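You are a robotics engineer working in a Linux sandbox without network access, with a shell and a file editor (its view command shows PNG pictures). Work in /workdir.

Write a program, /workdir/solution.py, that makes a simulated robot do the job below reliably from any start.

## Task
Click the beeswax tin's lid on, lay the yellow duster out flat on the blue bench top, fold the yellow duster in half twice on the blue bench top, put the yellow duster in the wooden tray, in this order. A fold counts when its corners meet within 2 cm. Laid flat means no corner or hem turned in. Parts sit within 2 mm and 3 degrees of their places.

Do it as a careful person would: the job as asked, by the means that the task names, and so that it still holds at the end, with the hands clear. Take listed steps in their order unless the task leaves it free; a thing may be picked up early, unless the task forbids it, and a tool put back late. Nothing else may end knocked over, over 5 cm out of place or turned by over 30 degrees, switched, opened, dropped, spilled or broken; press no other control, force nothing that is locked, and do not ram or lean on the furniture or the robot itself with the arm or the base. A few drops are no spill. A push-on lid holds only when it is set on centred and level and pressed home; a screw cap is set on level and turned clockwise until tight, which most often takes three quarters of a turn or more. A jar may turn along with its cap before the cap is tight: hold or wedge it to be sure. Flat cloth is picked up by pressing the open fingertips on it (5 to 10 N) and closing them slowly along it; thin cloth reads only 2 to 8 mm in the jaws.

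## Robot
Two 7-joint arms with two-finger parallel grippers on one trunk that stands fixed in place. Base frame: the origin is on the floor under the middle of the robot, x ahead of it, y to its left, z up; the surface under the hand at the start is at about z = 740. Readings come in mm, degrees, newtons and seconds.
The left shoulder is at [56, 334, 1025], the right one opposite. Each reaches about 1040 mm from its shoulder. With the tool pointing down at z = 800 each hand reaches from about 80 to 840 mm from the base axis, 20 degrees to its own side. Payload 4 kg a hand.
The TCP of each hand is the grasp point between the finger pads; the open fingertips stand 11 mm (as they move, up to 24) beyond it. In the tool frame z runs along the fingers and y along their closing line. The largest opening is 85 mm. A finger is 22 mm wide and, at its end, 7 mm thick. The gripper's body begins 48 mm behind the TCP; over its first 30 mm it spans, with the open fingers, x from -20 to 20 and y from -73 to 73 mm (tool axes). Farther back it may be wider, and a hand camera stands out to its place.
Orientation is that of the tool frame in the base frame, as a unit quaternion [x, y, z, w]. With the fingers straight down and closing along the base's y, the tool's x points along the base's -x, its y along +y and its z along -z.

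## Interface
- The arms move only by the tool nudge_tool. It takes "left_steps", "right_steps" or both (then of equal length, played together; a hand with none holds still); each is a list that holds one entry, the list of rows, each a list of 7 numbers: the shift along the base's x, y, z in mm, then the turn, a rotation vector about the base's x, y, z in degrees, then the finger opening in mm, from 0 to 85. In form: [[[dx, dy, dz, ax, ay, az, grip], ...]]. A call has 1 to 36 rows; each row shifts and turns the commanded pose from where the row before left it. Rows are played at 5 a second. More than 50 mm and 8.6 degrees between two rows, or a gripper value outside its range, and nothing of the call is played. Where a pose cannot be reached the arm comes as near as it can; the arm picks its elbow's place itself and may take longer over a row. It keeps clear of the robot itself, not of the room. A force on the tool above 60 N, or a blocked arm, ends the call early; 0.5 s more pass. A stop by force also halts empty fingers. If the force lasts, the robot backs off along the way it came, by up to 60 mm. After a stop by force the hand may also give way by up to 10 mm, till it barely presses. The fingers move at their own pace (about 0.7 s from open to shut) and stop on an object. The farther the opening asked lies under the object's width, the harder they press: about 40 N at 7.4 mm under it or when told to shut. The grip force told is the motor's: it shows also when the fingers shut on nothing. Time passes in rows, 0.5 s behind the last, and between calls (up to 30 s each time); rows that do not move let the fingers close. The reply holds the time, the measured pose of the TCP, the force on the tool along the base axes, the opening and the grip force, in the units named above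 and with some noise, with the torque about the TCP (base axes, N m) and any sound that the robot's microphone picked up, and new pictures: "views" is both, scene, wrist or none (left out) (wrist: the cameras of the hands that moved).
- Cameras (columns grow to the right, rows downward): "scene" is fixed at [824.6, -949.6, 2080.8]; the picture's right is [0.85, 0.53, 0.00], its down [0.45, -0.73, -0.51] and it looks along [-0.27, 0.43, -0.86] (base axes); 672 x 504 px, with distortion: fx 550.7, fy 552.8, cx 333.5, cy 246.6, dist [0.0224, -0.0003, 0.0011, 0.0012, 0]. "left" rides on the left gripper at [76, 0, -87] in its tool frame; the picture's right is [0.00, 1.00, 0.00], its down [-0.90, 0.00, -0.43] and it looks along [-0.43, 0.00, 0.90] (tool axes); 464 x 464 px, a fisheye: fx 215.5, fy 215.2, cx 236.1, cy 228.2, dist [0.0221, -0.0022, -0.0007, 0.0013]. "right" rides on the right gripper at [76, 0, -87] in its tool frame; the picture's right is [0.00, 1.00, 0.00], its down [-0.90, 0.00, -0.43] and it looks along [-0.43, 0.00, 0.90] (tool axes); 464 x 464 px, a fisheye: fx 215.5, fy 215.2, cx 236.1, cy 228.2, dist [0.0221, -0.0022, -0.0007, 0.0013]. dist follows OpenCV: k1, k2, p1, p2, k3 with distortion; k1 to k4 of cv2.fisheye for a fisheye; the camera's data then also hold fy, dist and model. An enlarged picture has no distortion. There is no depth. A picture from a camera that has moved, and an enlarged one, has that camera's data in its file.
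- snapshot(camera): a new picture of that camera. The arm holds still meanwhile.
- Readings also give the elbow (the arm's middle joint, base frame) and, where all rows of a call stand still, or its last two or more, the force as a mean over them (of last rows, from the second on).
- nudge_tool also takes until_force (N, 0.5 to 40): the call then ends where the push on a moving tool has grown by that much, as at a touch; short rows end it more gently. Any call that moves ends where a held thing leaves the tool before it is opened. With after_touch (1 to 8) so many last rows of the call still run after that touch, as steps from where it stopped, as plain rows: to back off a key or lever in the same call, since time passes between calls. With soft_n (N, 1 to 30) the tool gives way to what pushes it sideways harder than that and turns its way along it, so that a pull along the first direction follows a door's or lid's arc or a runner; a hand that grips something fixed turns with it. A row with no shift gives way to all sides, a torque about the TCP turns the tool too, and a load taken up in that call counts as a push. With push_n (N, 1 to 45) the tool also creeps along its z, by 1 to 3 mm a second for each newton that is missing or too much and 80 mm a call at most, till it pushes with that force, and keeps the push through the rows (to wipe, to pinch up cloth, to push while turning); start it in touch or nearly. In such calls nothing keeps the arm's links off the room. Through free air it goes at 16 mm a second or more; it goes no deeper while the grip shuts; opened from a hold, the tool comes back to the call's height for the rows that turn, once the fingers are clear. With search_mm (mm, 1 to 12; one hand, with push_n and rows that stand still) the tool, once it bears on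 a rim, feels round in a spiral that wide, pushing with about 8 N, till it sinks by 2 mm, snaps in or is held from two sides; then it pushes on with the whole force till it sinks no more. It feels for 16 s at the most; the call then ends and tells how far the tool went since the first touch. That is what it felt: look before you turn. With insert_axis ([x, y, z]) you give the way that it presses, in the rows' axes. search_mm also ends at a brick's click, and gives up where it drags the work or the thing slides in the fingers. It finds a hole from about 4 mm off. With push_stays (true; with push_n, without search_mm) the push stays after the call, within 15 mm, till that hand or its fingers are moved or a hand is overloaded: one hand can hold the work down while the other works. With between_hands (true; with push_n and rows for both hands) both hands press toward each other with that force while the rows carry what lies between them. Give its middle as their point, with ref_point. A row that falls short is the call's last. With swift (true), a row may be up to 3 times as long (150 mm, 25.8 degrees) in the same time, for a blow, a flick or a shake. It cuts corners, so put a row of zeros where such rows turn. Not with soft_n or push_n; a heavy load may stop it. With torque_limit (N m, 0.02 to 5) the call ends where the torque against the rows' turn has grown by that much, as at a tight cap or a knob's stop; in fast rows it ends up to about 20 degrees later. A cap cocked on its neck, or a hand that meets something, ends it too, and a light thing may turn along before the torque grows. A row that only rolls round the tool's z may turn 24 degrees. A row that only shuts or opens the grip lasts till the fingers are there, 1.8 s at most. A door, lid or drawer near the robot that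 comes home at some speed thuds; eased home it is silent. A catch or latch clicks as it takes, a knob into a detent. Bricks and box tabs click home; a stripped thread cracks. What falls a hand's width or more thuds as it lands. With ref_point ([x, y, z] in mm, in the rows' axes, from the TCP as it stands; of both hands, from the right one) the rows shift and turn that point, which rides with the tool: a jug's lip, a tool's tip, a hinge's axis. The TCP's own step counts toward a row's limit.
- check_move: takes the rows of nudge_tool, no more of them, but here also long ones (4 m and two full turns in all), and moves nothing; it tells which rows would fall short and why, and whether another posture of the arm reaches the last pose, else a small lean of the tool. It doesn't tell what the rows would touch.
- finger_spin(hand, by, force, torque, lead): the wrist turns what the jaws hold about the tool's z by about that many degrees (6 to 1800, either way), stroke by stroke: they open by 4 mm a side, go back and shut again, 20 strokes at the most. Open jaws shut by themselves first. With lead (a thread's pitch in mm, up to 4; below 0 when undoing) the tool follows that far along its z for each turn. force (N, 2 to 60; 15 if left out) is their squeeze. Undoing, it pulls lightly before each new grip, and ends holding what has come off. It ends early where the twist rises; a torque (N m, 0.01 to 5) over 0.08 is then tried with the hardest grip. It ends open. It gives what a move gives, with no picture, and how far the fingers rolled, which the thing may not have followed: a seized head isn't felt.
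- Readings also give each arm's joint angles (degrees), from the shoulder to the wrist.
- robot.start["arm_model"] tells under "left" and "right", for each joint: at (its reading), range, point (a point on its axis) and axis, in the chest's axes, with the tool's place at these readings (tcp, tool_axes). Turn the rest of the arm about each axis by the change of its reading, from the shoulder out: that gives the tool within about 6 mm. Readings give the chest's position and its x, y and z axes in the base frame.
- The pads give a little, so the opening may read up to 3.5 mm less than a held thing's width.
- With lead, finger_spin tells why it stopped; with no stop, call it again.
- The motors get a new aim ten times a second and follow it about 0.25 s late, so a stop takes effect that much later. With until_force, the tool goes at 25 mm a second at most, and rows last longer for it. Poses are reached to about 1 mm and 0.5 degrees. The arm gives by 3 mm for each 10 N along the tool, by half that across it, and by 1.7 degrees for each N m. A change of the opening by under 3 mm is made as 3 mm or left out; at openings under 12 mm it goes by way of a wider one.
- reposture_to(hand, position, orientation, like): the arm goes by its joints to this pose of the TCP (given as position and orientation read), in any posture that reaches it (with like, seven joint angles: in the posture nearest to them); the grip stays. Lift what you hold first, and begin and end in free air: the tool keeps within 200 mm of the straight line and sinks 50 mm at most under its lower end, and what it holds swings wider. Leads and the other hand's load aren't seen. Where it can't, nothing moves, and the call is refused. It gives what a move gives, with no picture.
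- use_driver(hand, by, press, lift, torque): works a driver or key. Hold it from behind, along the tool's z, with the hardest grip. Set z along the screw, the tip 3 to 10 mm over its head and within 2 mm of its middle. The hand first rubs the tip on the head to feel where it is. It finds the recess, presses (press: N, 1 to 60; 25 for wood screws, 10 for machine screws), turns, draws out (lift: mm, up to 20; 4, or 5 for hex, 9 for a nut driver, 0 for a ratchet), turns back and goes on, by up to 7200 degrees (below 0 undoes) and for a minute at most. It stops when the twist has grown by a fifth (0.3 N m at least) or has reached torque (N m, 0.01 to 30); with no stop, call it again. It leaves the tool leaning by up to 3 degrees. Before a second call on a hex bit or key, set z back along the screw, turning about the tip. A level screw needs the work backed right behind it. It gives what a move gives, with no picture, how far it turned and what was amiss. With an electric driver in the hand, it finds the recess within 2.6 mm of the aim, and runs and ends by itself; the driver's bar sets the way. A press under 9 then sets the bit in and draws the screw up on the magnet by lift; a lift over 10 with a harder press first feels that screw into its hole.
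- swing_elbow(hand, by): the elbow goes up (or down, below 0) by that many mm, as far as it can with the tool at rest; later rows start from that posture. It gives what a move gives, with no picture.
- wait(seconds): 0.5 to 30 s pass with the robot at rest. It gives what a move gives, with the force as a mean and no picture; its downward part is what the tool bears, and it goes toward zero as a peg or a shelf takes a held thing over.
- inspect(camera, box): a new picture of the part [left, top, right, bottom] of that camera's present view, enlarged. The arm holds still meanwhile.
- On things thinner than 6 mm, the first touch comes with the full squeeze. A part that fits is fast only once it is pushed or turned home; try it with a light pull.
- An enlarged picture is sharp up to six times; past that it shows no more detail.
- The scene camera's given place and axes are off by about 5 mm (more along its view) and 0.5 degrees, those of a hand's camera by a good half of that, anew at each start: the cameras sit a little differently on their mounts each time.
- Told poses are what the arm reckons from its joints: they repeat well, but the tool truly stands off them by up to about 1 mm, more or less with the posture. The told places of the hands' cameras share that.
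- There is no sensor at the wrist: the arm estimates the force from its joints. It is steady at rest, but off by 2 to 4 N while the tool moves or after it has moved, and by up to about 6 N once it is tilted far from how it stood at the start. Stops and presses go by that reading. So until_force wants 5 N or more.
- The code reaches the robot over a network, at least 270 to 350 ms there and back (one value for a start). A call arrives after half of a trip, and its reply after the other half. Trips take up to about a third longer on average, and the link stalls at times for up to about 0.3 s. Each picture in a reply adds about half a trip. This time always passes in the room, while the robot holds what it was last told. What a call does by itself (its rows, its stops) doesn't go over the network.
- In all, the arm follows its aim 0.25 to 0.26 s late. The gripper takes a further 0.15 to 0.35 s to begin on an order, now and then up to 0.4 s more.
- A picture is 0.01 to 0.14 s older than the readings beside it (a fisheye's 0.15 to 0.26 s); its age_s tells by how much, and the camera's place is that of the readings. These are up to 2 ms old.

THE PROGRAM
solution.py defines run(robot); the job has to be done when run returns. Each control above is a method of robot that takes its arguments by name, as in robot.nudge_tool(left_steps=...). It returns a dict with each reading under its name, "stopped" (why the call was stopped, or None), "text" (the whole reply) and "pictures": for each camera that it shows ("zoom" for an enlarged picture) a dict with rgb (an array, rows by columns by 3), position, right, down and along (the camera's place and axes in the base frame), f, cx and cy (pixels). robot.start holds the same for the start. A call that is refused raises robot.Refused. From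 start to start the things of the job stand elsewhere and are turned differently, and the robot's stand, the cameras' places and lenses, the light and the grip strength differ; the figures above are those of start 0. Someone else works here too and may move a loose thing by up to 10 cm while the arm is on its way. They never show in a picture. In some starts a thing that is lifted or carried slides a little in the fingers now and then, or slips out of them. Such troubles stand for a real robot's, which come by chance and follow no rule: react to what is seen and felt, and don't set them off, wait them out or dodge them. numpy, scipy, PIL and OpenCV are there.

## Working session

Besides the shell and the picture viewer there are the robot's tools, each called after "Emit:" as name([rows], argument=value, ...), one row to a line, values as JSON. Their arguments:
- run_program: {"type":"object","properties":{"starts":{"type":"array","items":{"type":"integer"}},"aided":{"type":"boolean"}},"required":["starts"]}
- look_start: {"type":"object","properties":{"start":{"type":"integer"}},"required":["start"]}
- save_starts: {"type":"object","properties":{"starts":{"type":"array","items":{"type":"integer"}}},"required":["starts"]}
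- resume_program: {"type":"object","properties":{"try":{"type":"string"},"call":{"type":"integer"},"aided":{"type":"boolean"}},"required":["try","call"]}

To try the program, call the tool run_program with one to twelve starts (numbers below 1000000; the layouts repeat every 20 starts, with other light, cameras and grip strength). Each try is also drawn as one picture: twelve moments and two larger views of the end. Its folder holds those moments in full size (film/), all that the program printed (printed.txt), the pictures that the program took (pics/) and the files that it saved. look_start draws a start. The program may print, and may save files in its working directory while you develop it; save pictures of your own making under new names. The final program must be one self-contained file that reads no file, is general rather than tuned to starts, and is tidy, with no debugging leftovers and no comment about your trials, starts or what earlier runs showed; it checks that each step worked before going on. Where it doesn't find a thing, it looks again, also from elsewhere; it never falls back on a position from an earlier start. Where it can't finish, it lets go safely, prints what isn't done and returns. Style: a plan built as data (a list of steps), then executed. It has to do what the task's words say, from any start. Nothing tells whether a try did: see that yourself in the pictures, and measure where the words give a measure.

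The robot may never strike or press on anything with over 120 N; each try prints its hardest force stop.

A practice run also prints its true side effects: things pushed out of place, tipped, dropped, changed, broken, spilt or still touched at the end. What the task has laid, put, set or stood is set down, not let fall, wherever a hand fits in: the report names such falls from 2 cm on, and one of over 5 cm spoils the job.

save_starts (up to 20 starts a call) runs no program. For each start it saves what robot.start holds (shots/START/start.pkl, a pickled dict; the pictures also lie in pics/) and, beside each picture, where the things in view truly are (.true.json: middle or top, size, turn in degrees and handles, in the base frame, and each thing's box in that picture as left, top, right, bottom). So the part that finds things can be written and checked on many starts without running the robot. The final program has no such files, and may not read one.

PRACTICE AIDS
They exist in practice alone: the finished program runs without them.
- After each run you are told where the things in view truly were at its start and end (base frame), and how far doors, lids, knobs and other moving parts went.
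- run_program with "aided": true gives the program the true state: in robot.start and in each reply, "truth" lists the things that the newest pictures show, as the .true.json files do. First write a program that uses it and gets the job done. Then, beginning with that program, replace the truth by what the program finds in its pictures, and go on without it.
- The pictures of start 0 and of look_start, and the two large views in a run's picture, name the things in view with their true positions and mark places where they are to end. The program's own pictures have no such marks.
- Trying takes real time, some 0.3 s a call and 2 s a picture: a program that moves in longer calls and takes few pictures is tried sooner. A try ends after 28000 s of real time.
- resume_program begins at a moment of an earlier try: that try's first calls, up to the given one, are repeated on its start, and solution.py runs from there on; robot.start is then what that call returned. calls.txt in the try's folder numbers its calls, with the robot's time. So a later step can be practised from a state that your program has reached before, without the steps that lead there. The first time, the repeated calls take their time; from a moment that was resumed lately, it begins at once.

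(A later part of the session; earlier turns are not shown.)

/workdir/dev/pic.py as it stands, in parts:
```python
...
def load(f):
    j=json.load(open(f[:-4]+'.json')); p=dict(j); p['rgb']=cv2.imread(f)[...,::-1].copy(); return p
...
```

```bash
cd /workdir/dev; cat plan.py
```

```text
# ---------------------------------------------------------------- planning the duster's moves

class Bite(namedtuple("Bite", "point way opening lead", defaults=[50.0, 0.5])):
    """A pinch whose jaws shut along `way` and meet at `point`. With a lead of 0 both fingers sweep alike;
    with 0.5 the hand goes along, so that the inner finger rests and only the outer one sweeps."""

    def middle(self):
        return self.point - self.way * self.opening * self.lead

    def span(self, beyond=0.0):
        return self.middle() + np.outer(np.linspace(-1, 1, 6), self.way * (self.opening / 2 + beyond))


class Carry(namedtuple("Carry", "bites poses paths goal over", defaults=[False])):
    """For each hand that takes part: its bite, its pose there, and its path to where it lets go.
    Also where the duster's middle will be, and whether the pinched ridge is to tip over forward."""

    def way(self, hand, pose):
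        """The direction of a hand's bite once the hand has turned to a pose."""
        return heading(azimuth(self.bites[hand].way) + pose.yaw - self.poses[hand].yaw)


def pinch_pose(hand, bite, then=0.0):
    middle = bite.middle()
    return level_pose(hand, above(middle, 2.5), yaw_for(hand, middle, bite.way, then))


def landing(hand, point, yaw, inward):
    """Poses that set a pinch down while drawing it back a little, so that its free end spreads outward."""
    last = touch_pose(hand, point, yaw)
    return [last.shifted(np.r_[-inward * 12, 26]), last.shifted(np.r_[-inward * 12, 14]), last]


def combing(bench, y, yaw, hanging):
    """Poses that dip hanging cloth behind the bench's front edge and pull it up over it,
    which strokes its lower corners out straight."""
    lean = np.array([-18.0, 0.0])
    return [Pose(above((bench.front + back, y), height), yaw, lean)
            for back, height in ((-32, hanging + 40), (-32, max(hanging - 100, 55)), (22, max(hanging - 110, 48)))]


def lay_places(bench, travel, length, width, lead, farthest=740.0):
    """End points for a drag along `travel`, each with the cost of the strip of bench that it covers."""
    ends = np.mgrid[330:800:10, -420:421:10].reshape(2, -1).T.astype(float)
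    back, side = (a.ravel() for a in np.meshgrid(np.linspace(-lead, length - lead, 13), np.linspace(-0.5, 0.5, 9)))
    way = heading(travel)
    spots = ends[:, None] - np.outer(back, way) + np.outer(side * width, across(way))
    x, y = spots[..., 0], abs(spots[..., 1] + 20)
    cramped = np.maximum(45 - bench.room(spots), 0) ** 2 + 2 * np.maximum(30 - bench.inside(spots), 0) ** 2
    remote = 0.01 * np.maximum(y - 170, 0) ** 2 + 0.1 * np.maximum(np.maximum(x - farthest, 350 - x), 0) ** 2
    return ends, (cramped + remote).mean(axis=1) + 0.25 * cramped.max(axis=1)


def hem_bite(duster, bench, run, slant):
    """A bite near the first end of a length of hem, on a single layer if there is one, or None."""
    bites = []
    for index in range(min(len(run) // 3, 20)):
        along = unit(run[index + 9] - run[index + 3])
        inward = across(along) * np.sign(across(along) @ (duster.centre - run[index]))
        way = inward * np.cos(np.radians(slant)) + along * np.sin(np.radians(slant))
        bite = Bite(run[index] + 12 * inward + 13 * along + way * 50, way)
        if bench.clearance(bite.span(4)).min() > 15 and duster.view.read(duster.mask, bite.span()[1:]).all():
            layered = duster.view.read(duster.from_inner_hem, bite.span()).min() < 13
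            bites.append((index + 16 * layered, bite))
    return min(bites, key=lambda entry: entry[0])[1] if bites else None


def hem_carry(bench, bites, travel):
    """Both hands hang the duster up by one hem and drag it down flat along `travel` (0 or 180), or None.
    If the hem is laid towards the side where the cloth was, the duster turns over."""
    left, right = (bites[hand].point for hand in HANDS)
    turn = wrap(90 - azimuth(left - right))
    way, origin = heading(travel), (left + right) / 2
    slants = {hand: wrap(azimuth(bites[hand].way) + turn - travel) for hand in HANDS}
    over = abs(slants["left"]) < 90
    turns = {hand: turn - 2 * slants[hand] * over for hand in HANDS}
    poses = {hand: pinch_pose(hand, bites[hand], turns[hand]) for hand in HANDS}
    if abs(turn) > 105 or None in poses.values():
        return None
    ends, costs = lay_places(bench, travel, DUSTER, DUSTER, 48)
    if travel == 0:
        end = ends[np.argmin(costs)]
        start = np.array([bench.front + 100, end[1]])
    else:
        lengths = np.minimum(min(bench.front + BENCH_DEPTH - 40, 880) - ends[:, 0], 480)
        best = np.argmin(costs + 0.2 * (480 - lengths) + 1e4 * (lengths < 380))
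        end, start = ends[best], ends[best] - way * lengths[best]
    paths = {}
    for hand in HANDS:
        def offset(share, slack=2):
            return SIDE[hand] * heading(90 - turn * (1 - share)) * (norm(left - right) / 2 - slack)

        def pose(middle, share, height):
            return free_pose(hand, above(middle + offset(share), height), poses[hand].yaw + turns[hand] * share)

        yaw = poses[hand].yaw + turns[hand]
        path = [pose(origin + (start - origin) * share, share, height)
                for share, height in ((0, 60), (0.15, 230), (0.55, 350), (1, 350))]
        if travel == 0:
            path += combing(bench, (end + offset(1))[1], yaw, 290)
        else:
            path += [pose(start, 1, 330), pose(end - way * 285, 1, 260)]
        path.append(pose(end - way * 60, 1, 65))
        if over:
            paths[hand] = path + landing(hand, end + offset(1, 4), yaw, way)
        else:
            paths[hand] = path + landing(hand, end + offset(1, 11), yaw, heading(azimuth(bites[hand].way) + turn))
    return Carry(bites, poses, paths, end - way * 120, over)


def hem_carries(duster, bench, over):
    """Ways to spread the duster from two bites on one hem, the most promising first."""
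    found = []
    corners = [point for point, _, is_corner in duster.tips() if is_corner]
    for run in duster.hems(210):
        cornered = sum(any(norm(end - corner) < 20 for corner in corners) for end in run[[0, -1]])
        for slant in (45, 0):
            pair = [hem_bite(duster, bench, points, slant) for points in (run, run[::-1])]
            if None in pair or norm(pair[0].point - pair[1].point) < 195:
                continue
            for travel, order in itertools.product((0, 180), (pair, pair[::-1])):
                carry = hem_carry(bench, dict(zip(HANDS, order)), travel)
                if carry:
                    turn = abs(wrap(90 - azimuth(order[0].point - order[1].point)))
                    held = norm(pair[0].middle() - pair[1].middle()) + 0.6 * slant
                    found.append((held + 40 * cornered - 0.3 * turn - 0.25 * travel - 200 * (carry.over != over), carry))
    return [carry for _, carry in sorted(found, key=lambda entry: -entry[0])]


def tip_carry(bench, hand, bite):
    """One hand hangs the duster up by one point and draws it out long on the bench, or None."""
    options = []
    for travel in range(0, 360, 15):
        ends, costs = lay_places(bench, travel, 450, 220, 30)
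        starts = ends - heading(travel) * 500
        far = norm(starts - SHOULDER[hand][:2])
        fits = ((far > 340) & (far < 850) & (norm(ends - SHOULDER[hand][:2]) < 780)
                & (starts[:, 0] > max(bench.front, 300)) & (starts[:, 0] < bench.front + BENCH_DEPTH - 20))
        costs = costs + 120 * heading(travel)[0] ** 2 + 1e4 * ~fits
        options.append((costs.min(), travel, ends[np.argmin(costs)]))
    _, travel, end = min(options, key=lambda option: option[0])
    way = heading(travel)
    turn = wrap(travel + 180 - azimuth(bite.way))
    pose = pinch_pose(hand, bite, np.clip(turn, -100, 100))
    if pose is None:
        return None
    start = end - way * 500
    route = [(bite.point + (start - bite.point) * share, share, height)
             for share, height in ((0, 80), (0.2, 300), (0.6, 450), (1, 480))] + [(end - way * 50, 1, 60)]

    def yaw(point, share):
        return np.clip(pose.yaw + turn * share, outward(hand, point) - 135, outward(hand, point) + 135)

    path = [free_pose(hand, above(point, height), yaw(point, share)) for point, share, height in route]
    return Carry({hand: bite}, {hand: pose}, {hand: path + landing(hand, end, yaw(end, 1), -way)}, end - way * 180)


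def tip_carries(duster, bench, avoid):
    """Ways to draw the duster out by a point that sticks out, the most promising first."""
    def promise(tip):
        point, inward, is_corner = tip
        layered = duster.view.read(duster.from_inner_hem, point + inward * 25) < 25
        hemmed = duster.hemmed[norm(duster.outline - point) < 30].mean()
        used = sum(norm(point - place) < 70 for place in avoid)
        return norm(point - duster.centre) + 60 * is_corner + 30 * hemmed - 60 * layered - 150 * used

    for point, inward, _ in sorted(duster.tips(), key=promise, reverse=True):
        for swing in (0, 40, -40, 80, -80):
            way = heading(azimuth(inward) + swing)
            bite = Bite(point + inward * 32 + way * 25, way)
            if bench.clearance(bite.span(4)).min() > 15:
                for hand in sorted(HANDS, key=lambda hand: -SIDE[hand] * point[1]):
                    carry = tip_carry(bench, hand, bite) if pinch_pose(hand, bite) else None
                    if carry:
                        yield carry


def sweeps(duster, bench):
    """Ways to stroke a flap outward, as paths for the hand that strokes and for the one that holds the duster."""
    spots = duster.view.points[duster.view.grown(duster.mask, -18)][::53]
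    for tip, edge in duster.flaps():
        way = unit(edge - tip)
        start, end = tip - way * 25, edge + way * (norm(edge - tip) + 30)
        behind = spots[((start - spots) @ way > 120) & (norm(spots - start) > 205)]
        if len(behind) and bench.room(np.linspace(start, end, 8)).min() > 16:
            spot = min(behind, key=lambda spot: 2 * abs((spot - start) @ across(way)) + norm(spot - start))
            for hand in sorted(HANDS, key=lambda hand: SIDE[hand] * (spot - start)[1]):
                first = touch_pose(hand, start, yaw_for(hand, start, way))
                hold = touch_pose(other(hand), spot, yaw_for(other(hand), spot, way))
                yield {hand: [first, first.shifted(np.r_[end - start, 0.0])], other(hand): [hold, hold]}


def fold_carry(bench, bites, width):
    """The hands pinch the line of the fold, hang both halves from it and draw them down one on the other."""
    turn = wrap(-azimuth(next(iter(bites.values())).way))
    poses = {hand: pinch_pose(hand, bite, turn) for hand, bite in bites.items()}
    if abs(turn) > 135 or None in poses.values():
        return None
    origin = np.mean([bite.point for bite in bites.values()], axis=0)
    ends, costs = lay_places(bench, 0, DUSTER / 2 + 50, width, 55, 620.0)
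    lanes = np.linspace(ends * [0, 1] + [bench.front + 20, 0], ends, 6)
    blocked = sum(np.maximum(25 - bench.room(lanes + [0, side * width]), 0).sum(axis=0) for side in (-0.5, -0.4, 0.4, 0.5))
    end = ends[np.argmin(costs + blocked + 0.02 * norm(ends - [500, -60]))]
    paths = {}
    for hand, bite in bites.items():
        offset = (bite.point - origin) * 0.99
        yaw = poses[hand].yaw + turn

        def pose(middle, share, height):
            place = middle + norm(offset) * heading(azimuth(offset) + turn * share)
            return free_pose(hand, above(place, height), poses[hand].yaw + turn * share)

        start = np.array([bench.front + 80, end[1]])
        path = [pose(origin, 0, 100), pose(origin, 0, 175), pose((origin + start) / 2, 0.5, 180), pose(start, 1, 180)]
        path += combing(bench, path[-1].tip[1], yaw, 135)
        paths[hand] = path + [pose(end - [20, 0], 1, 28), pose(end, 1, 8 if len(bites) > 1 else 12)]
    return Carry(bites, poses, paths, end - [50, 0], True)


def first_folds(duster, bench):
    """Ways to fold the flat duster, with a hand near each end of the fold."""
    edges = sorted(duster.edges(), key=lambda edge: edge.inward[1])
    for left, right in ((edges[0], edges[3]), (edges[1], edges[2]), (edges[2], edges[1])):
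        along = unit(right.middle - left.middle)
        way = across(along)
        bites = {hand: Bite(edge.middle + SIDE[hand] * along * 22 - way * 3, way, 70.0, 0.0)
                 for hand, edge in zip(HANDS, (left, right))}
        carry = fold_carry(bench, bites, DUSTER)
        if carry:
            yield carry


def second_folds(duster, bench):
    """Ways to fold the halved duster across, with one hand in the middle."""
    edge = max(duster.edges(), key=lambda edge: edge.length + 100 * edge.hemmed)
    for hand, side in itertools.product(HANDS[::-1], (1, -1)):
        bite = Bite(duster.chord(edge).mean(axis=0), across(edge.inward) * side, 80.0, 0.0)
        carry = fold_carry(bench, {hand: bite}, DUSTER / 2)
        if carry:
            yield carry


def tray_carry(duster, tray):
    """The right hand takes the folded duster by its last fold and draws it over the tray's rim, or None."""
    spine = min(duster.edges(), key=lambda edge: edge.inward[0] + 2 * edge.hemmed)
    first, last = duster.chord(spine)
    bite = Bite(first + spine.inward * 54, spine.inward, 60.0)
    hanging = norm(last - bite.point)
    way = heading(tray.yaw - 90)
    turn = wrap(azimuth(-way) - azimuth(bite.way))
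    pose = pinch_pose("right", bite, turn)
    if pose is None:
        return None
    rim = tray.centre - way * TRAY / 2
    end = tray.centre + way * (hanging - norm(last - first) / 2 + 4)
    route = [(bite.point, 0, 40), (bite.point + bite.way * 30, 0, hanging + 55), (rim - way * 50, 1, hanging + 55),
             (rim - way * 45, 1, hanging + 22), (rim + way * 20, 1, hanging + 12), (rim + way * 60, 1, 68),
             (end - way * 20, 1, 45), (end, 1, 16)]
    path = [free_pose("right", above(point, height), pose.yaw + turn * share) for point, share, height in route]
    return Carry({"right": bite}, {"right": pose.shifted(UP * 4)}, {"right": path}, tray.centre, True)
```

```bash
cd /workdir/dev; cat job.py
```

```text
# ---------------------------------------------------------------- the robot at its bench

class Station(Arms):
    """The arms with their cameras, and what these have seen of the bench."""

    def __init__(self, robot):
        super().__init__(robot)
        self.bench = None
        self.camera_error = {}

    def corrected(self, hand, picture):
        error = self.pose(hand).rotation().apply(self.camera_error.get(hand, np.zeros(3)))
        return dict(picture, position=picture["position"] - error)

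    def snapshot(self, hand):
        return self.corrected(hand, self.call("snapshot", camera=hand)["pictures"][hand])

    def enlarge(self, hand, picture, points):
        pixels = project(picture, points)
        middle, half = (pixels.max(axis=0) + pixels.min(axis=0)) / 2, np.ptp(pixels, axis=0).max() / 2 + 2
        box = np.clip([*(middle - half), *(middle + half)], 0, len(picture["rgb"]) - 1)
        return self.corrected(hand, self.call("inspect", camera=hand, box=[int(edge) for edge in box])["pictures"]["zoom"])

    def view_from(self, hand, pose):
        """A picture from a pose, with the other hand out of the way."""
        self.move({hand: [pose], other(hand): [parked(other(hand))]}, 300, 16)
        return self.snapshot(hand)

    def overview(self, hand, place):
        self.opening[hand] = 85.0
        picture = self.view_from(hand, look_pose(hand, place, 300.0))
        self.bench.update(picture)
        return picture

    def survey(self, _):
        """Bring both arms to a posture with room for the wrists, and map the bench."""
        for hand, y in (("left", 380.0), ("right", -300.0)):
            pose = Pose(np.array([350.0, y, 1010.0]), 0.0, np.zeros(2))
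            self.call("reposture_to", hand=hand, position=pose.tcp().tolist(),
                      orientation=pose.rotation().as_quat().tolist(), like=[0, 10, 0, 100, 0, 70, 0])
        self.bench = Bench([self.snapshot(hand) for hand in HANDS])
        self.overview("right", self.bench.spot(280, 0))

    def calibrate(self, hand, place, height, locate):
        """Find how a camera sits on its mount: its error turns with the hand, while a thing stays put."""
        if hand in self.camera_error:
            return
        axes, places = [], []
        for turn in (85, 0, -85):
            places.append(locate(self.view_from(hand, look_pose(hand, place, height, [turn]))))
            axes.append(np.c_[np.eye(2), self.pose(hand).rotation().as_matrix()[:2, :2]])
        solution = np.linalg.lstsq(np.vstack(axes), np.ravel(places), rcond=None)[0]
        if abs(np.vstack(axes) @ solution - np.ravel(places)).max() > 1.5:
            raise Setback("something moved while the camera was being checked")
        self.camera_error[hand] = np.r_[solution[2:], 0.0]

    def make_safe(self):
        """Set down whatever is held, on the bench, and lift the open hands."""
        holding = [hand for hand in HANDS if self.opening[hand] < self.gap(hand) - 1.5]
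        if holding and max(self.height(hand) for hand in holding) > 20:
            now = {hand: self.pose(hand) for hand in holding}
            middle = np.mean([pose.tip[:2] for pose in now.values()], axis=0)
            spots = middle + np.mgrid[-400:401:20, -400:401:20].reshape(2, -1).T
            spot = min(spots, key=lambda spot: norm(spot - middle) + 20 * sum(
                max(70 - self.bench.clearance(pose.tip[:2] + spot - middle), 0) for pose in now.values()))
            now = {hand: pose.shifted(np.r_[spot - middle, max(BENCH + 45 - pose.tip[2], 0)]) for hand, pose in now.items()}
            self.play(self.rows({hand: [pose] for hand, pose in now.items()}, 120.0, 8.0))
            self.lower({hand: free_pose(hand, above(pose.tip, 0), pose.yaw) for hand, pose in now.items()})
        for hand in holding:
            self.stay([hand], 1, min(self.gap(hand) + 25, 85.0))
        low = [hand for hand in HANDS if self.height(hand) < 120]
        if low:
            self.lift(low, 110)


class Tin:
    """The beeswax tin and its lid; the left hand's work."""

    HAND = "left"

    def __init__(self, station):
        self.station = station
        self.shut = False

    def look(self):
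        """The places of the tin and the lid, unless the tin is shut."""
        station, found = self.station, {}
        for back, aside in ((140, 330), (200, 160), (140, 470), (330, 330), (200, -100)):
            if self.shut or len(found) == 2:
                return found
            spot = station.bench.spot(back, aside)
            for disc in find_discs(station.overview(self.HAND, spot), station.bench, spot, (LID + TIN) / 2, 420.0):
                found.setdefault("lid" if disc.lettered else "tin", disc.place)
        return found

    def middle(self, picture, near, height):
        box = [above(near + heading(angle) * 38, height) for angle in range(0, 360, 45)]
        return disc_middle(self.station.enlarge(self.HAND, picture, np.array(box)), near, height)

    def pick_out(self, picture, near, height, lettered):
        for disc in find_discs(picture, self.station.bench, near, height, 160.0):
            if disc.lettered == lettered:
                return disc.place
        raise Setback("the tin or its lid is not where it was seen")

    def sight(self, place, height, lettered):
        """The exact middle of the lid or the tin, seen from close above, and the picture."""
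        for _ in range(4):
            picture = self.station.view_from(self.HAND, look_pose(self.HAND, place, height + 15))
            place, aimed = self.pick_out(picture, place, height, lettered), place
            if norm(place - aimed) < 5:
                return self.middle(picture, place, height), picture
        raise Setback("the tin or its lid does not stay put")

    def upright(self, place, height):
        return Pose(above(place, height), self.station.pose(self.HAND).yaw, np.zeros(2))

    def seat(self, picture):
        """Where the lid seems to sit in the jaws, in the hand's own axes."""
        pose = self.station.pose(self.HAND)
        offset = self.middle(picture, pose.tip[:2], pose.tip[2] - BENCH + LID + 1) - pose.tip[:2]
        return pose.rotation().inv().apply(np.r_[offset, 0.0])

    def take_lid(self, place, top):
        station, hand = self.station, self.HAND
        station.opening[hand] = 78.0
        station.move({hand: [self.upright(place, top + 15)]})
        station.lower({hand: self.upright(place, top - LID - 1)})
        if station.height(hand) > top - LID + 1:
            raise Setback("the fingers met something on their way to the lid")
        station.stay([hand], 2, 50.0)
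        if not 55 < station.gap(hand) < 64:
            raise Setback("the jaws missed the lid")

    def set_lid(self, place):
        station, hand = self.station, self.HAND
        station.move({hand: [self.upright(place, TIN + 14)]})
        station.move({hand: [self.upright(place, TIN + 7)]}, 60)
        station.lower({hand: self.upright(place, TIN - 14)}, 6.0)
        station.stay([hand], 8, push_n=20)
        station.stay([hand], 1, 74.0)
        station.lift([hand], 35)

    def press_home(self, place):
        """Press the lid's middle with the shut fingertips; returns how high its top then is."""
        station, hand = self.station, self.HAND
        station.opening[hand] = 0.0
        station.move({hand: [self.upright(station.pose(hand).tip, 52), self.upright(place, 52)]}, 60)
        station.lower({hand: self.upright(place, SHUT_TIN - 5)}, 6.0)
        station.stay([hand], 10, push_n=36)
        top = station.height(hand) - 1.3
        station.lift([hand], 35)
        station.opening[hand] = 85.0
        return top

    def close(self, found):
        station, hand = self.station, self.HAND
        if "lid" not in found:
            raise Setback("the lid is nowhere to be seen")
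        if "tin" in found:
            station.calibrate(hand, found["lid"], 120.0, lambda picture: self.middle(
                picture, self.pick_out(picture, found["lid"], LID, True), LID))
            self.take_lid(self.sight(found["lid"], LID, True)[0], LID)
            seat = self.seat(station.snapshot(hand))
            station.lift([hand], 40)
            tin, picture = self.sight(found["tin"], TIN, False)
            if norm(self.seat(picture) - seat) > 1.5 or station.gap(hand) < 55:
                raise Setback("the lid slid in the jaws")
            self.set_lid(tin)
            found["lid"] = tin
        lid = self.sight(found["lid"], SHUT_TIN + 4, True)[0]
        top = self.press_home(lid)
        if abs(top - SHUT_TIN) < 2:
            self.shut, station.bench.tin = True, lid
        elif top > SHUT_TIN:
            self.take_lid(self.sight(lid, top, True)[0], top)
            station.lift([hand], 15)
            raise Setback("the lid did not go home")


class Laundry:
    """The duster, from its heap to the tray."""

    def __init__(self, station):
        self.station = station
        self.place = None       # where the duster was last seen or laid
        self.seen = None        # how it looked, as long as it has not been touched since
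        self.tray = None
        self.used = []          # places where it has just been held
        self.history = []       # the moves towards flat, each with how open the duster was before

    # -------- looking

    def rough(self, picture, around, step=2.0):
        return Duster(TopView([picture], around - 450, around + 450, step), self.station.bench)

    def search(self):
        bench = self.station.bench
        spots = [bench.spot(back, aside) for back, aside in ((150, 0), (330, 0), (200, -330), (200, 330))]
        for spot in spots if self.place is None else [self.place] + spots:
            hand = "left" if spot[1] > 0 else "right"
            picture = self.station.overview(hand, spot)
            try:
                return hand, spot, picture, self.rough(picture, spot)
            except Setback:
                continue
        raise Setback("the duster is nowhere to be seen")

    def look(self):
        """The duster as it lies now, seen from straight above."""
        station = self.station
        if self.seen is not None:
            return self.seen
        for _ in range(3):
            hand, spot, picture, rough = self.search()
            self.place = (rough.outline.min(axis=0) + rough.outline.max(axis=0)) / 2
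            if "right" not in station.camera_error:
                station.calibrate("right", self.place, 260.0, lambda view: self.rough(view, self.place, 1.5).centre)
            elif norm(self.place - spot) < 70:
                break
        count = 1 if np.ptp(rough.outline, axis=0).max() < 260 else 4
        spots = rough.view.points[rough.view.grown(rough.mask, 16)]
        sector = (np.degrees(np.arctan2(*(spots - self.place).T[::-1])) - station.pose(hand).yaw) % 360 * count // 360
        pictures = [station.enlarge(hand, picture, np.c_[part, np.full(len(part), BENCH)])
                    for part in (spots[sector == index] for index in range(count)) if len(part) > 50]
        self.seen = Duster(TopView([picture] + pictures, spots.min(axis=0) - 35, spots.max(axis=0) + 35), station.bench)
        return self.seen

    def has_moved(self, duster, hand):
        """Whether a hand that hovers over the duster sees it lie otherwise than it was seen."""
        before = duster.view
        now = TopView([self.station.snapshot(hand)], before.low, before.points[-1, -1] + before.step / 2, before.step)
        near = now.seen & (norm(now.points - now.eye[:2]) < 170)
        gone = now.blue & before.grown(duster.mask, -12)
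        come = now.yellow & before.blue & ~before.grown(duster.mask, 30)
        return (near & (gone | come)).sum() * now.step ** 2 > 500

    def find_tray(self):
        station = self.station
        self.seen = None
        spots = [station.bench.spot(back, aside) for back, aside in ((150, -390), (250, -300), (150, -480))]
        for spot in spots if self.tray is None else [self.tray.centre] + spots:
            tray = find_tray(station.overview("right", spot), spot)
            if tray.match > 0.55:
                self.tray = tray
                return tray
        raise Setback("the tray is nowhere to be seen")

    def look_in_tray(self):
        """None if the folded duster lies in the tray; otherwise the duster as it lies."""
        if self.tray is not None and self.seen is None:
            picture = self.station.overview("right", self.tray.centre)
            tray = find_tray(picture, self.tray.centre)
            view = TopView([picture], tray.centre - 250, tray.centre + 250, 2.0, 15.0)
            cloth = view.points[largest(view.grown(view.grown(view.yellow, -6), 6))] - tray.centre
            if tray.match > 0.45 and 0.18 < len(cloth) * view.step ** 2 / DUSTER ** 2 < 0.36:
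                if max(abs(cloth @ heading(tray.yaw + turn)).max() for turn in (0, 90)) < TRAY / 2 - 3:
                    return None
        return self.look()

    # -------- handling

    def first_possible(self, carries):
        for carry in itertools.islice(filter(None, carries), 12):
            paths = {hand: [pose.shifted(UP * 90), pose, *carry.paths[hand]] for hand, pose in carry.poses.items()}
            paths.update({hand: [parked(hand)] * len(paths[other(hand)]) for hand in HANDS if hand not in paths})
            if self.station.can_move(paths):
                return carry
        raise Setback("the hands cannot get at the duster")

    def press_on(self, poses, force, duster=None):
        """Bring open fingertips down on the duster; if it is given, make sure that it still lies as seen."""
        station = self.station
        paths = {hand: [pose.shifted(UP * 90), pose.shifted(UP * 34)] for hand, pose in poses.items()}
        paths.update({hand: [parked(hand)] * 2 for hand in HANDS if hand not in poses})
        self.seen = None
        station.move(paths, [300, 200], 16)
        if duster is not None and any(self.has_moved(duster, hand) for hand in poses):
            raise Setback("the duster has been moved")
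        station.lower(poses, 10.0)
        station.stay(poses, 6, push_n=force)
        if max(station.height(hand) for hand in poses) > 18:
            raise Setback("something hard lies under the fingers")

    def pinch(self, carry, duster=None):
        """Press the open fingertips on the cloth and close them along it."""
        station, bites = self.station, carry.bites
        station.opening.update({hand: bite.opening for hand, bite in bites.items()})
        self.press_on(carry.poses, PRESS, duster)
        station.opening.update(dict.fromkeys(bites, 0.0))
        station.play({hand: [[*(bite.way * bite.opening * bite.lead * share), 0.1 * sway, 0, 0, 0, 0]
                             for share, sway in ((0.35, 1), (0.35, -1), (0.2, 1), (0.08, -1), (0.02, 1), (0, -1))]
                      for hand, bite in bites.items()}, push_n=PRESS)
        if max(station.gap(hand) for hand in bites) > 20:
            station.stay(bites, 4, push_n=PRESS)
        if min(station.squeeze(hand) for hand in bites) < 12:
            station.stay(bites, 4, push_n=2)
        weak = [hand for hand in bites if station.squeeze(hand) < 5 and station.gap(hand) < 4]
        if weak:
            station.stay(weak, 1, 4.0, push_n=3)
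            station.stay(weak, 1, 0.0, push_n=3)
        if not all(1.9 < station.gap(hand) < 26 for hand in bites):
            self.smooth_out(carry)
            raise Setback("the pinch did not take the cloth")

    def follow(self, paths):
        """Carry cloth along paths. If a hand loses its hold, the rest is set down without leaving the bench."""
        station = self.station
        lost = False
        for _ in range(5):
            lead, path = next(iter(paths.items()))
            corners = [station.pose(lead).tip] + [pose.tip for pose in path]
            reply = station.play(station.rows(paths, 180.0, 12.0))
            if "left the tool" not in (reply["stopped"] or ""):
                break
            lost = min(station.gap(hand) for hand in paths) < 1.7
            here = station.pose(lead).tip
            passed = np.argmin([norm(here - a) + norm(here - b) - norm(a - b) for a, b in zip(corners, corners[1:])])
            keep = [index for index in range(passed, len(path))
                    if not lost or path[index].tip[0] > station.bench.front + 40 or index == len(path) - 1]
            paths = {hand: [path[index] for index in keep] for hand, path in paths.items()}
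        if reply["stopped"]:
            raise Setback(reply["stopped"])

    def smooth_out(self, carry, draw=0.0):
        """Open the fingers along the bench, which smooths the pinched ridge out, and lift them."""
        station, bites = self.station, carry.bites
        station.stay(bites, 3, push_n=5)
        station.opening.update({hand: bite.opening for hand, bite in bites.items()})
        shifts = {hand: -carry.way(hand, station.pose(hand)) * (bite.opening * bite.lead + draw) for hand, bite in bites.items()}
        station.play({hand: [[*(shift * share), 0.1 * sway, 0, 0, 0, bites[hand].opening]
                             for share, sway in ((0.3, 1), (0.3, -1), (0.2, 1), (0.1, -1), (0.1, 1))]
                      for hand, shift in shifts.items()}, push_n=5)
        station.lift(bites)

    def tip_over(self, carry, rise):
        """Open the fingers just over the bench, and tip the ridge that stood between them forward."""
        station = self.station
        station.opening.update({hand: station.gap(hand) + 28 for hand in carry.bites})
        station.stay(carry.bites)
        paths = {}
        for hand, path in carry.paths.items():
            pose, way = station.pose(hand), carry.way(hand, station.pose(hand))
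            ahead = pose.shifted(np.r_[way * np.sign(way @ (path[-1].tip - path[-2].tip)[:2]) * 45, rise])
            paths[hand] = [ahead, free_pose(hand, ahead.tip + UP * 80, ahead.yaw)]
        station.move(paths, [80, 200])

    def sweep(self, paths):
        """While one hand holds the duster down, the other glides just over it and turns a flap out."""
        station = self.station
        hand, holder = paths
        station.opening.update(dict.fromkeys(HANDS, 20.0))
        self.press_on({hand: path[0] for hand, path in paths.items()}, 6.0)
        level = station.height(hand) + 1.6
        station.stay([holder], 2, push_n=7, push_stays=True)
        station.play({hand: [[0, 0, 5, 0, 0, 0, 20]]})
        for pose in paths[hand]:
            station.move({hand: [Pose(above(pose.tip, level), pose.yaw, pose.lean)]}, 80)
        station.lift(HANDS)

    # -------- the steps

    def spread(self, duster):
        """One move towards a flat duster."""
        station, bench = self.station, self.station.bench
        share = duster.area / DUSTER ** 2
        moves = [move for move, _ in self.history]
        if share > 0.78 and moves[-3:] != ["sweep"] * 3:
            for paths in itertools.islice(sweeps(duster, bench), 6):
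                if station.can_move({hand: [path[0].shifted(UP * 90), *path] for hand, path in paths.items()}):
                    self.history.append(("sweep", share))
                    return self.sweep(paths)
        lays = [(move, before) for move, before in self.history if move != "sweep"]
        stuck = len(lays) >= 3 and all(move != "tip" and share < before + 0.04 for move, before in lays[-2:]) and share < 0.8
        tucked = share > 0.85 and moves[-1:] != ["sweep"] and len(lays) > 0 and lays[-1][0] == "hem" and lays[-1][1] > 0.8
        hems = [] if stuck else hem_carries(duster, bench, tucked)
        carry = self.first_possible(itertools.chain(hems[:6], tip_carries(duster, bench, self.used)))
        self.used += [bite.point for bite in carry.bites.values()]
        self.pinch(carry)
        self.history.append(("tip" if len(carry.bites) == 1 else "flip" if carry.over else "hem", share))
        self.place, self.used = carry.goal, [path[-1].tip[:2] for path in carry.paths.values()]
        self.follow(carry.paths)
        if carry.over:
            self.tip_over(carry, 0.0)
        else:
            self.smooth_out(carry, 16.0)

    def fold(self, duster, carries):
        carry = self.first_possible(carries(duster, self.station.bench))
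        self.pinch(carry, duster)
        self.place = carry.goal
        self.follow(carry.paths)
        self.tip_over(carry, 6.0)

    def put_away(self, duster):
        tray = self.find_tray()
        carry = self.first_possible([tray_carry(duster, tray)])
        self.pinch(carry, duster)
        self.follow({"right": carry.paths["right"][:3]})
        now = find_tray(self.station.snapshot("right"), tray.centre)
        if now.match > 0.35 and norm(now.centre - tray.centre) > 15:
            self.tray, carry = now, tray_carry(duster, now)
        self.place = carry.goal
        self.follow({"right": carry.paths["right"][2:]})
        self.tip_over(carry, 10.0)


# ---------------------------------------------------------------- the plan

Step = namedtuple("Step", "goal look done ready act tries")


def make_plan(station):
    """Each step looks; if it is done the next follows, if it cannot begin the one before is taken up again."""
    tin, laundry = Tin(station), Laundry(station)

    def always(_):
        return True

    return [
        Step("find the bench", lambda: station.bench, bool, always, station.survey, 3),
        Step("click the tin's lid on", tin.look, lambda _: tin.shut, always, tin.close, 8),
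        Step("lay the duster out flat", laundry.look, Duster.lies_flat, always, laundry.spread, 30),
        Step("fold the duster in half", laundry.look, Duster.folded_once, Duster.lies_flat,
             lambda duster: laundry.fold(duster, first_folds), 8),
        Step("fold the duster in half again", laundry.look, Duster.folded_twice, Duster.folded_once,
             lambda duster: laundry.fold(duster, second_folds), 8),
        Step("put the duster in the tray", laundry.look_in_tray, lambda duster: duster is None, Duster.folded_twice,
             laundry.put_away, 6),
    ]


def run(robot):
    station = Station(robot)
    plan = make_plan(station)
    tries = [0] * len(plan)
    index = 0
    while index < len(plan):
        step = plan[index]
        try:
            sight = step.look()
            if step.done(sight):
                index += 1
            elif not step.ready(sight):
                index -= 1
            elif tries[index] >= step.tries:
                break
            else:
                step.act(sight)
                tries[index] += 1
        except (Setback, robot.Refused) as trouble:
            print(f"{step.goal}: {trouble}")
            tries[index] += 1
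            with contextlib.suppress(Setback, robot.Refused):
                station.make_safe()
            if tries[index] > step.tries:
                break
    with contextlib.suppress(Setback, robot.Refused):
        station.move({hand: [parked(hand)] for hand in HANDS})
    print("Not done: " + "; ".join(step.goal for step in plan[index:]) if plan[index:] else "Done.")
```

```bash
cd /workdir/dev; cat dbg.py draw.py ld.py t4.py t1.py t3.py sh.py f.sh mk.sh; ls ../runs; nproc
```

```text
# ======== development only
import os, pickle, time, inspect as _insp, traceback
np.set_printoptions(precision=1, suppress=True, linewidth=200)
LOG=open('log.txt','w'); TRUTH={}; COUNT=[0,0]; LAST={}
def log(*a): print(*a,file=LOG,flush=True)
def cloth():
    t=TRUTH.get('yellow duster')
    if t and 'own_corners' in t:
        c=np.array(t['own_corners']); d=[int(round(norm(c[i]-c[j]))) for i,j in ((0,1),(1,2),(2,3),(3,0),(0,2),(1,3))]
        log('   cloth',c.astype(int).tolist(),'top',t['top_z'],'open',t['lies_open'],'DIST',d)
_call=Arms.call
def _logged(self,control,**kw):
    for t in self.state.get('truth') or []: TRUTH.setdefault(t['name'],t)
    who=next((f.function for f in _insp.stack(0)[1:] if f.function not in ('call','play','move','stay','can_move','lower','lift','<lambda>','<listcomp>','<dictcomp>')),'')
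    COUNT[1]+=1
    rep=_call(self,control,**kw); L=self.state
    for t in rep.get('truth') or []: TRUTH[t['name']]=t
    if control=='check_move': log('   check:',' | '.join(l[:200] for l in rep['text'].split('\n') if not l.startswith(('left_','right_','chest','time'))))
    elif control in ('snapshot','inspect'): LAST[control]=next(iter(rep['pictures'].values()))
    else:
        log(f"[{who}] t={L['time']} #{COUNT[1]} real={time.time()%10000:.0f}",*[f"{h[0]}:{L[h+'_position']} F{L[h+'_force']} g{L[h+'_finger_gap']}/{L[h+'_grip_force']}" for h in HANDS],*[np.round(L[h+'_joint angles']).astype(int) for h in HANDS])
        for l in rep.get('text','').split('\n'):
            if not l.startswith(('left_','right_','chest','time')) and l.strip() and 'allow a turn' not in l: log('     >',l[:260])
    return rep
Arms.call=_logged
def frame(im,size=560):
    k=min(1,size/max(im.shape[:2])); im=cv2.resize(im,None,fx=k,fy=k); o=np.zeros((size,size,3),np.uint8); o[:im.shape[0],:im.shape[1]]=im; return o
def hook(cls,name,after=None,before=None):
    f=getattr(cls,name)
    def g(self,*a,**k):
        if before:
            try: before(self,*a,**k)
            except Exception: log(traceback.format_exc())
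        r=f(self,*a,**k)
        if after:
            try: after(self,r,*a,**k)
            except Exception: log(traceback.format_exc())
        return r
    setattr(cls,name,g)
_tv=TopView.__init__
def _tvi(self,pictures,*a,**k): _tv(self,pictures,*a,**k); self._src=(pictures,a,k)
TopView.__init__=_tvi
def _look(self,D):
    if D is LAST.get('D'): return
    LAST['D']=D; c=D.corners(); COUNT[0]+=1; LAST['n']=f'x{COUNT[0]:03d}_look'
    log('   SEEN %s #%d area %.2f hemmed %.2f flaps %s flat %d once %d twice %d'%(LAST['n'],COUNT[1],D.area/DUSTER**2,D.hemmed.mean(),[int(norm(a-b)) for a,b in D.flaps()],D.lies_flat(),D.folded_once(),D.folded_twice()),norm(c-np.roll(c,1,0)),c.ravel()); cloth()
    b=self.station.bench
    pickle.dump((D.view._src,dict(front=b.front,ends=b.ends,tin=b.tin,bare=b.bare,distances=b.distances),dict(TRUTH)),open(LAST['n']+'.pkl','wb'))
    cv2.imwrite(LAST['n']+'.png',frame(draw(D))[...,::-1])
hook(Laundry,'look',_look)
def _carry(self,c,_):
    log('   CARRY over',c.over,*[f'{h} bite {b.point} az {azimuth(b.way):.0f} yaw {c.poses[h].yaw:.0f} lean {c.poses[h].lean} -> {c.paths[h][-1].tip} yaw {c.paths[h][-1].yaw:.0f};' for h,b in c.bites.items()])
    cv2.imwrite(LAST['n']+'.png',frame(draw(LAST['D'],[(b.span()[0],b.span()[-1]) for b in c.bites.values()]))[...,::-1])
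hook(Laundry,'first_possible',_carry)
def _sweep(self,paths):
    p,q=paths.values(); log('   SWEEP',list(paths),p[0].tip,p[1].tip,'hold',q[0].tip)
    cv2.imwrite(LAST['n']+'.png',frame(draw(LAST['D'],[(p[0].tip,p[1].tip),(q[0].tip,q[0].tip)]))[...,::-1])
hook(Laundry,'sweep',None,_sweep)
hook(Laundry,'has_moved',lambda s,r,*a: log('   MOVED?',r))
hook(Laundry,'find_tray',lambda s,r: log('   TRAY',r,TRUTH.get('duster tray')))
hook(Laundry,'look_in_tray',lambda s,r: (log('   IN TRAY',r is None),cloth()))
def tt(n): return (TRUTH.get(n) or {}).get('centre'),(TRUTH.get(n) or {}).get('tilt')
hook(Tin,'look',lambda s,r: log('   TINLOOK',r,'true',tt('beeswax tin'),tt('beeswax lid')))
hook(Tin,'sight',lambda s,r,p,h,l: log('   SIGHT lettered',l,r[0],'true',tt('beeswax lid' if l else 'beeswax tin')))
hook(Tin,'seat',lambda s,r,p: log('   SEAT',r))
hook(Tin,'press_home',lambda s,r,p: log('   TOP',r))
hook(Station,'calibrate',lambda s,r,h,*a: log('   CALIB',h,s.camera_error.get(h)))
hook(Station,'survey',lambda s,r,_: log('   BENCH',s.bench.front,s.bench.ends,TRUTH.get('blue bench top')))
hook(Station,'make_safe',None,lambda s: log('   SETBACK',traceback.format_exc().strip().split('\n')[-1]))
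def draw(D,marks=()):
    v=D.view; im=v.rgb.copy(); px=lambda p:tuple(int(a) for a in np.round((np.asarray(p)[:2]-v.low)/v.step))
    im[(D.shade>0.16)&~D.red]=(255,0,255)
    for h in D.hems():
        r=h.points; n=np.array([across(unit(b-a)) for a,b in zip(r[:-1],r[1:])])*-6
        cv2.polylines(im,[np.array([px(p) for p in r[1:]+n])],False,(255,255,255),2)
    for p,l in D.hem_corners: cv2.line(im,px(p),px(p-heading(l.mean())*20),(0,255,0),3)
    for p,q in marks: cv2.line(im,px(p),px(q),(0,0,0),2); cv2.circle(im,px(q),5,(0,0,0),2)
    im=np.ascontiguousarray(im.transpose(1,0,2)[::-1,::-1])
    c=D.corners(); cv2.putText(im,f'{D.area/DUSTER**2:.2f} {D.hemmed.mean():.2f} {D.lies_flat():d}{D.folded_once():d}{D.folded_twice():d} '+' '.join(f'{a:.0f}' for a in norm(c-np.roll(c,1,0))),(5,im.shape[0]-8),0,0.7,(255,255,255),2)
    return im
import sys,glob,pickle,time; sys.path.insert(0,'/workdir')
from solution import *
np.set_printoptions(precision=0, suppress=True, linewidth=200)
def ld(f):
    (pics,a,k),b,T=pickle.load(open(f,'rb'))
    B=Bench.__new__(Bench); B.__dict__.update(b); B.view=TopView([pics[0]],Bench.LOW,Bench.HIGH,Bench.STEP)
    return Duster(TopView(pics,*a,**k),B),B,T
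def files(*specs):
    f=[]
    for r in specs:
        r,*rg=r.split(':'); g=sorted(glob.glob(f'/workdir/runs/{r}/x*look.pkl'))
        f+=[g[int(i)-1] for i in rg[0].split(',')] if len(rg)==1 else g[int(rg[0])-1:int(rg[1])] if rg else g
    return f
def up(im): return np.ascontiguousarray(im.transpose(1,0,2)[::-1,::-1])
def grid(ims,cols,size,labels,out='/workdir/dev/s.png'):
    rows=(len(ims)+cols-1)//cols; o=np.zeros((rows*size[1],cols*size[0],3),np.uint8)
    for i,(im,l) in enumerate(zip(ims,labels)):
        k=min(size[0]/im.shape[1],size[1]/im.shape[0],1); im=cv2.resize(im,None,fx=k,fy=k,interpolation=cv2.INTER_AREA); cv2.putText(im,l,(2,14),0,0.5,(255,255,255),2)
        y,x=i//cols*size[1],i%cols*size[0]; o[y:y+im.shape[0],x:x+im.shape[1]]=im[:size[1],:size[0]]
    cv2.imwrite(out,o[...,::-1])
def lab(f): return f.split('/')[-2].split('start')[-1]+':'+f.split('/')[-1][1:4]
from ld import *
fs=files('025_start0:1,2,3,5,8,11,15,19','025_start1:2,8,10,13,26','025_start5:2,4,6,8,12','025_start7:2,3,4,13,14','025_start6:4,5,8,9,11','025_start4:4,5')
t=time.time(); grid([draw(ld(f)[0]) for f in fs],6,(320,250),[lab(f) for f in fs]); print((time.time()-t)/len(fs))
import sys,time; sys.path.insert(0,'..')
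from solution import *
from pic import *
np.set_printoptions(precision=1, suppress=True, linewidth=200)
for s in range(8):
    d=f'../runs/012_start{s}/pics/'
    pics=[load(d+'005_left.png'),load(d+'006_right.png')]
    T=truth(s); t=time.time()
    b=Bench(pics); B=T['blue bench top']['top']
    print(s,'front',b.front,B[0]-290,'ends',b.ends,B[1]-590,B[1]+590,'%.1fs'%(time.time()-t))
    spot=b.spot(140,330); t=time.time()
    print('  discs',[(x.place,x.lettered) for x in find_discs(pics[0],b,spot,20,420)],T['beeswax tin']['centre'],T['beeswax lid']['centre'],'%.1fs'%(time.time()-t))
    t=time.time(); tr=find_tray(pics[1],b.spot(150,-390)); print('  tray',tr,T['duster tray']['top'],T['duster tray']['yaw'],'%.1fs'%(time.time()-t))
    t=time.time(); D=Duster(TopView([pics[1]],b.spot(150,0)-450,b.spot(150,0)+450,2.0),b); print('  duster',D.centre,T['yellow duster']['centre'],D.lies_flat(),'%.1fs'%(time.time()-t))
    t=time.time(); h=hem_carries(D,b,False); c=next(tip_carries(D,b,[]),None); print('  carries',len(h),c and list(c.bites),'%.1fs'%(time.time()-t))
import sys,time; sys.path.insert(0,'..')
from solution import *
from pic import *
np.set_printoptions(precision=0, suppress=True, linewidth=200)
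def synth(c,L,W,yaw,hems):
    im=np.zeros((1400,1400,3),np.uint8); im[:]=(80,130,165)
    p=dict(position=[c[0],c[1],1240.],right=[0,-1,0],down=[-1,0,0],along=[0,0,-1],f=500.,cx=700,cy=700)
    P=np.array([c+heading(yaw)*a*L/2+heading(yaw+90)*b*W/2 for a,b in ((-1,-1),(1,-1),(1,1),(-1,1))])
    u=project(p,np.c_[P,[740]*4]).astype(np.int32); cv2.fillPoly(im,[u],(220,185,50))
    for i in hems: cv2.line(im,tuple(u[i]),tuple(u[(i+1)%4]),(180,65,44),5)
    p['rgb']=im; return p
for s in range(8):
    d=f'../runs/012_start{s}/pics/'
    b=Bench([load(d+'005_left.png'),load(d+'006_right.png')]); T=truth(s); print(s,'front',b.front,T['blue bench top']['top'][0]-290)
    tr=Tray(np.array(T['duster tray']['top'][:2]),T['duster tray']['yaw']+90,1)
    c=np.array([max(b.front+220,520),-60.]); 
    p=synth(c,332,332,8,range(4)); b.update(p); D=Duster(TopView([p],c-250,c+250),b); t=time.time()
    k=next(first_folds(D,b),None); print('  flat',D.lies_flat(),k and [(h,x.point,azimuth(x.way),k.paths[h][-1].tip) for h,x in k.bites.items()],'%.1f'%(time.time()-t))
    t=time.time(); h=hem_carries(D,b,False); print('  hems',len(h),'%.1f'%(time.time()-t),[(x.over,x.paths['left'][-1].tip) for x in h[:4]])
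    c=k.goal; p=synth(c,166,332,0,(0,2,3)); D=Duster(TopView([p],c-250,c+250),b)
    k=next(second_folds(D,b),None); print('  once',D.folded_once(),k and [(h,x.point,azimuth(x.way),k.poses[h].yaw,k.paths[h][-1].tip,k.paths[h][-1].yaw) for h,x in k.bites.items()])
    c=k.goal; p=synth(c,166,166,0,(0,3)); D=Duster(TopView([p],c-250,c+250),b)
    k=tray_carry(D,tr); print('  twice',D.folded_twice(),k and [(h,x.point,azimuth(x.way),k.poses[h].yaw,k.paths[h][-1].tip,k.paths[h][-1].yaw) for h,x in k.bites.items()])
import glob,sys
from sheet import sheet
f=[]
for r in sys.argv[3:]:
    r,*rg=r.split(':'); g=sorted(glob.glob(f'/workdir/runs/{r}/x*look.png'))
    f+=g[int(rg[0])-1:int(rg[1])] if rg else g
sheet(f,int(sys.argv[1]),'/workdir/dev/s.png',float(sys.argv[2]),[a.split('/')[-2].split('start')[-1]+':'+a.split('/')[-1][1:4] for a in f]); print(len(f))
#!/bin/bash
# f.sh RUN_startN from to [width]
sed -n "/$2/,/$3/p" /workdir/runs/$1/log.txt | grep -v 'stops so far' | sed -E -e 's/ real=[0-9]*//' -e 's/ \[[-0-9 ]*\] \[[-0-9 ]*\]$//' -e 's/ [lr]:\[[0-9.]*, -?[0-9.]*, 10[56][0-9.]*\] F\[[^]]*\] g[0-9.\/]*//' | cut -c1-${4:-170}
#!/bin/bash
cd /workdir/dev; cat "$@" > ../solution.py
002_start0
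003_start0
004_start1
004_start2
004_start3
004_start4
005_start0
005_start1
005_start2
005_start3
005_start4
005_start5
005_start6
005_start7
006_start0
006_start1
006_start2
006_start3
006_start4
006_start5
006_start6
006_start7
007_start7
008_start2
008_start4
008_start7
009_start7
010_start7
011_start7
012_start0
012_start1
012_start2
012_start3
012_start4
012_start5
012_start6
012_start7
013_start7
014_start7
015_start7
016_start7
017_start7
018_start7
019_start7
020_start7
021_start7
022_start7
023_start7
024_start7
025_start0
025_start1
025_start2
025_start3
025_start4
025_start5
025_start6
025_start7
2
```

```bash
cd /workdir/dev; cat ../start0/pics/000_scene.json | head -c 600; echo; ls ../shots/0 ../shots/0/pics; python3 -c "
import json
for t in json.load(open('../shots/0/pics/000_scene.true.json')): print(t)
" 2>&1 | cut -c1-700
```

```text
{"position": [824.6, -949.6, 2080.8], "right": [0.8496, 0.5275, 0.0], "down": [0.454, -0.7312, -0.5091], "along": [-0.2685, 0.4325, -0.8607], "f": 550.7, "cx": 333.5, "cy": 246.6, "fy": 552.8, "dist": [0.0224, -0.0003, 0.0011, 0.0012, 0], "model": "radial", "age_s": 0.05}
../shots/0:
pics
start.pkl

../shots/0/pics:
000_left.json
000_left.png
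000_left.true.json
000_right.json
000_right.png
000_right.true.json
000_scene.json
000_scene.png
000_scene.true.json
time_s
things
```

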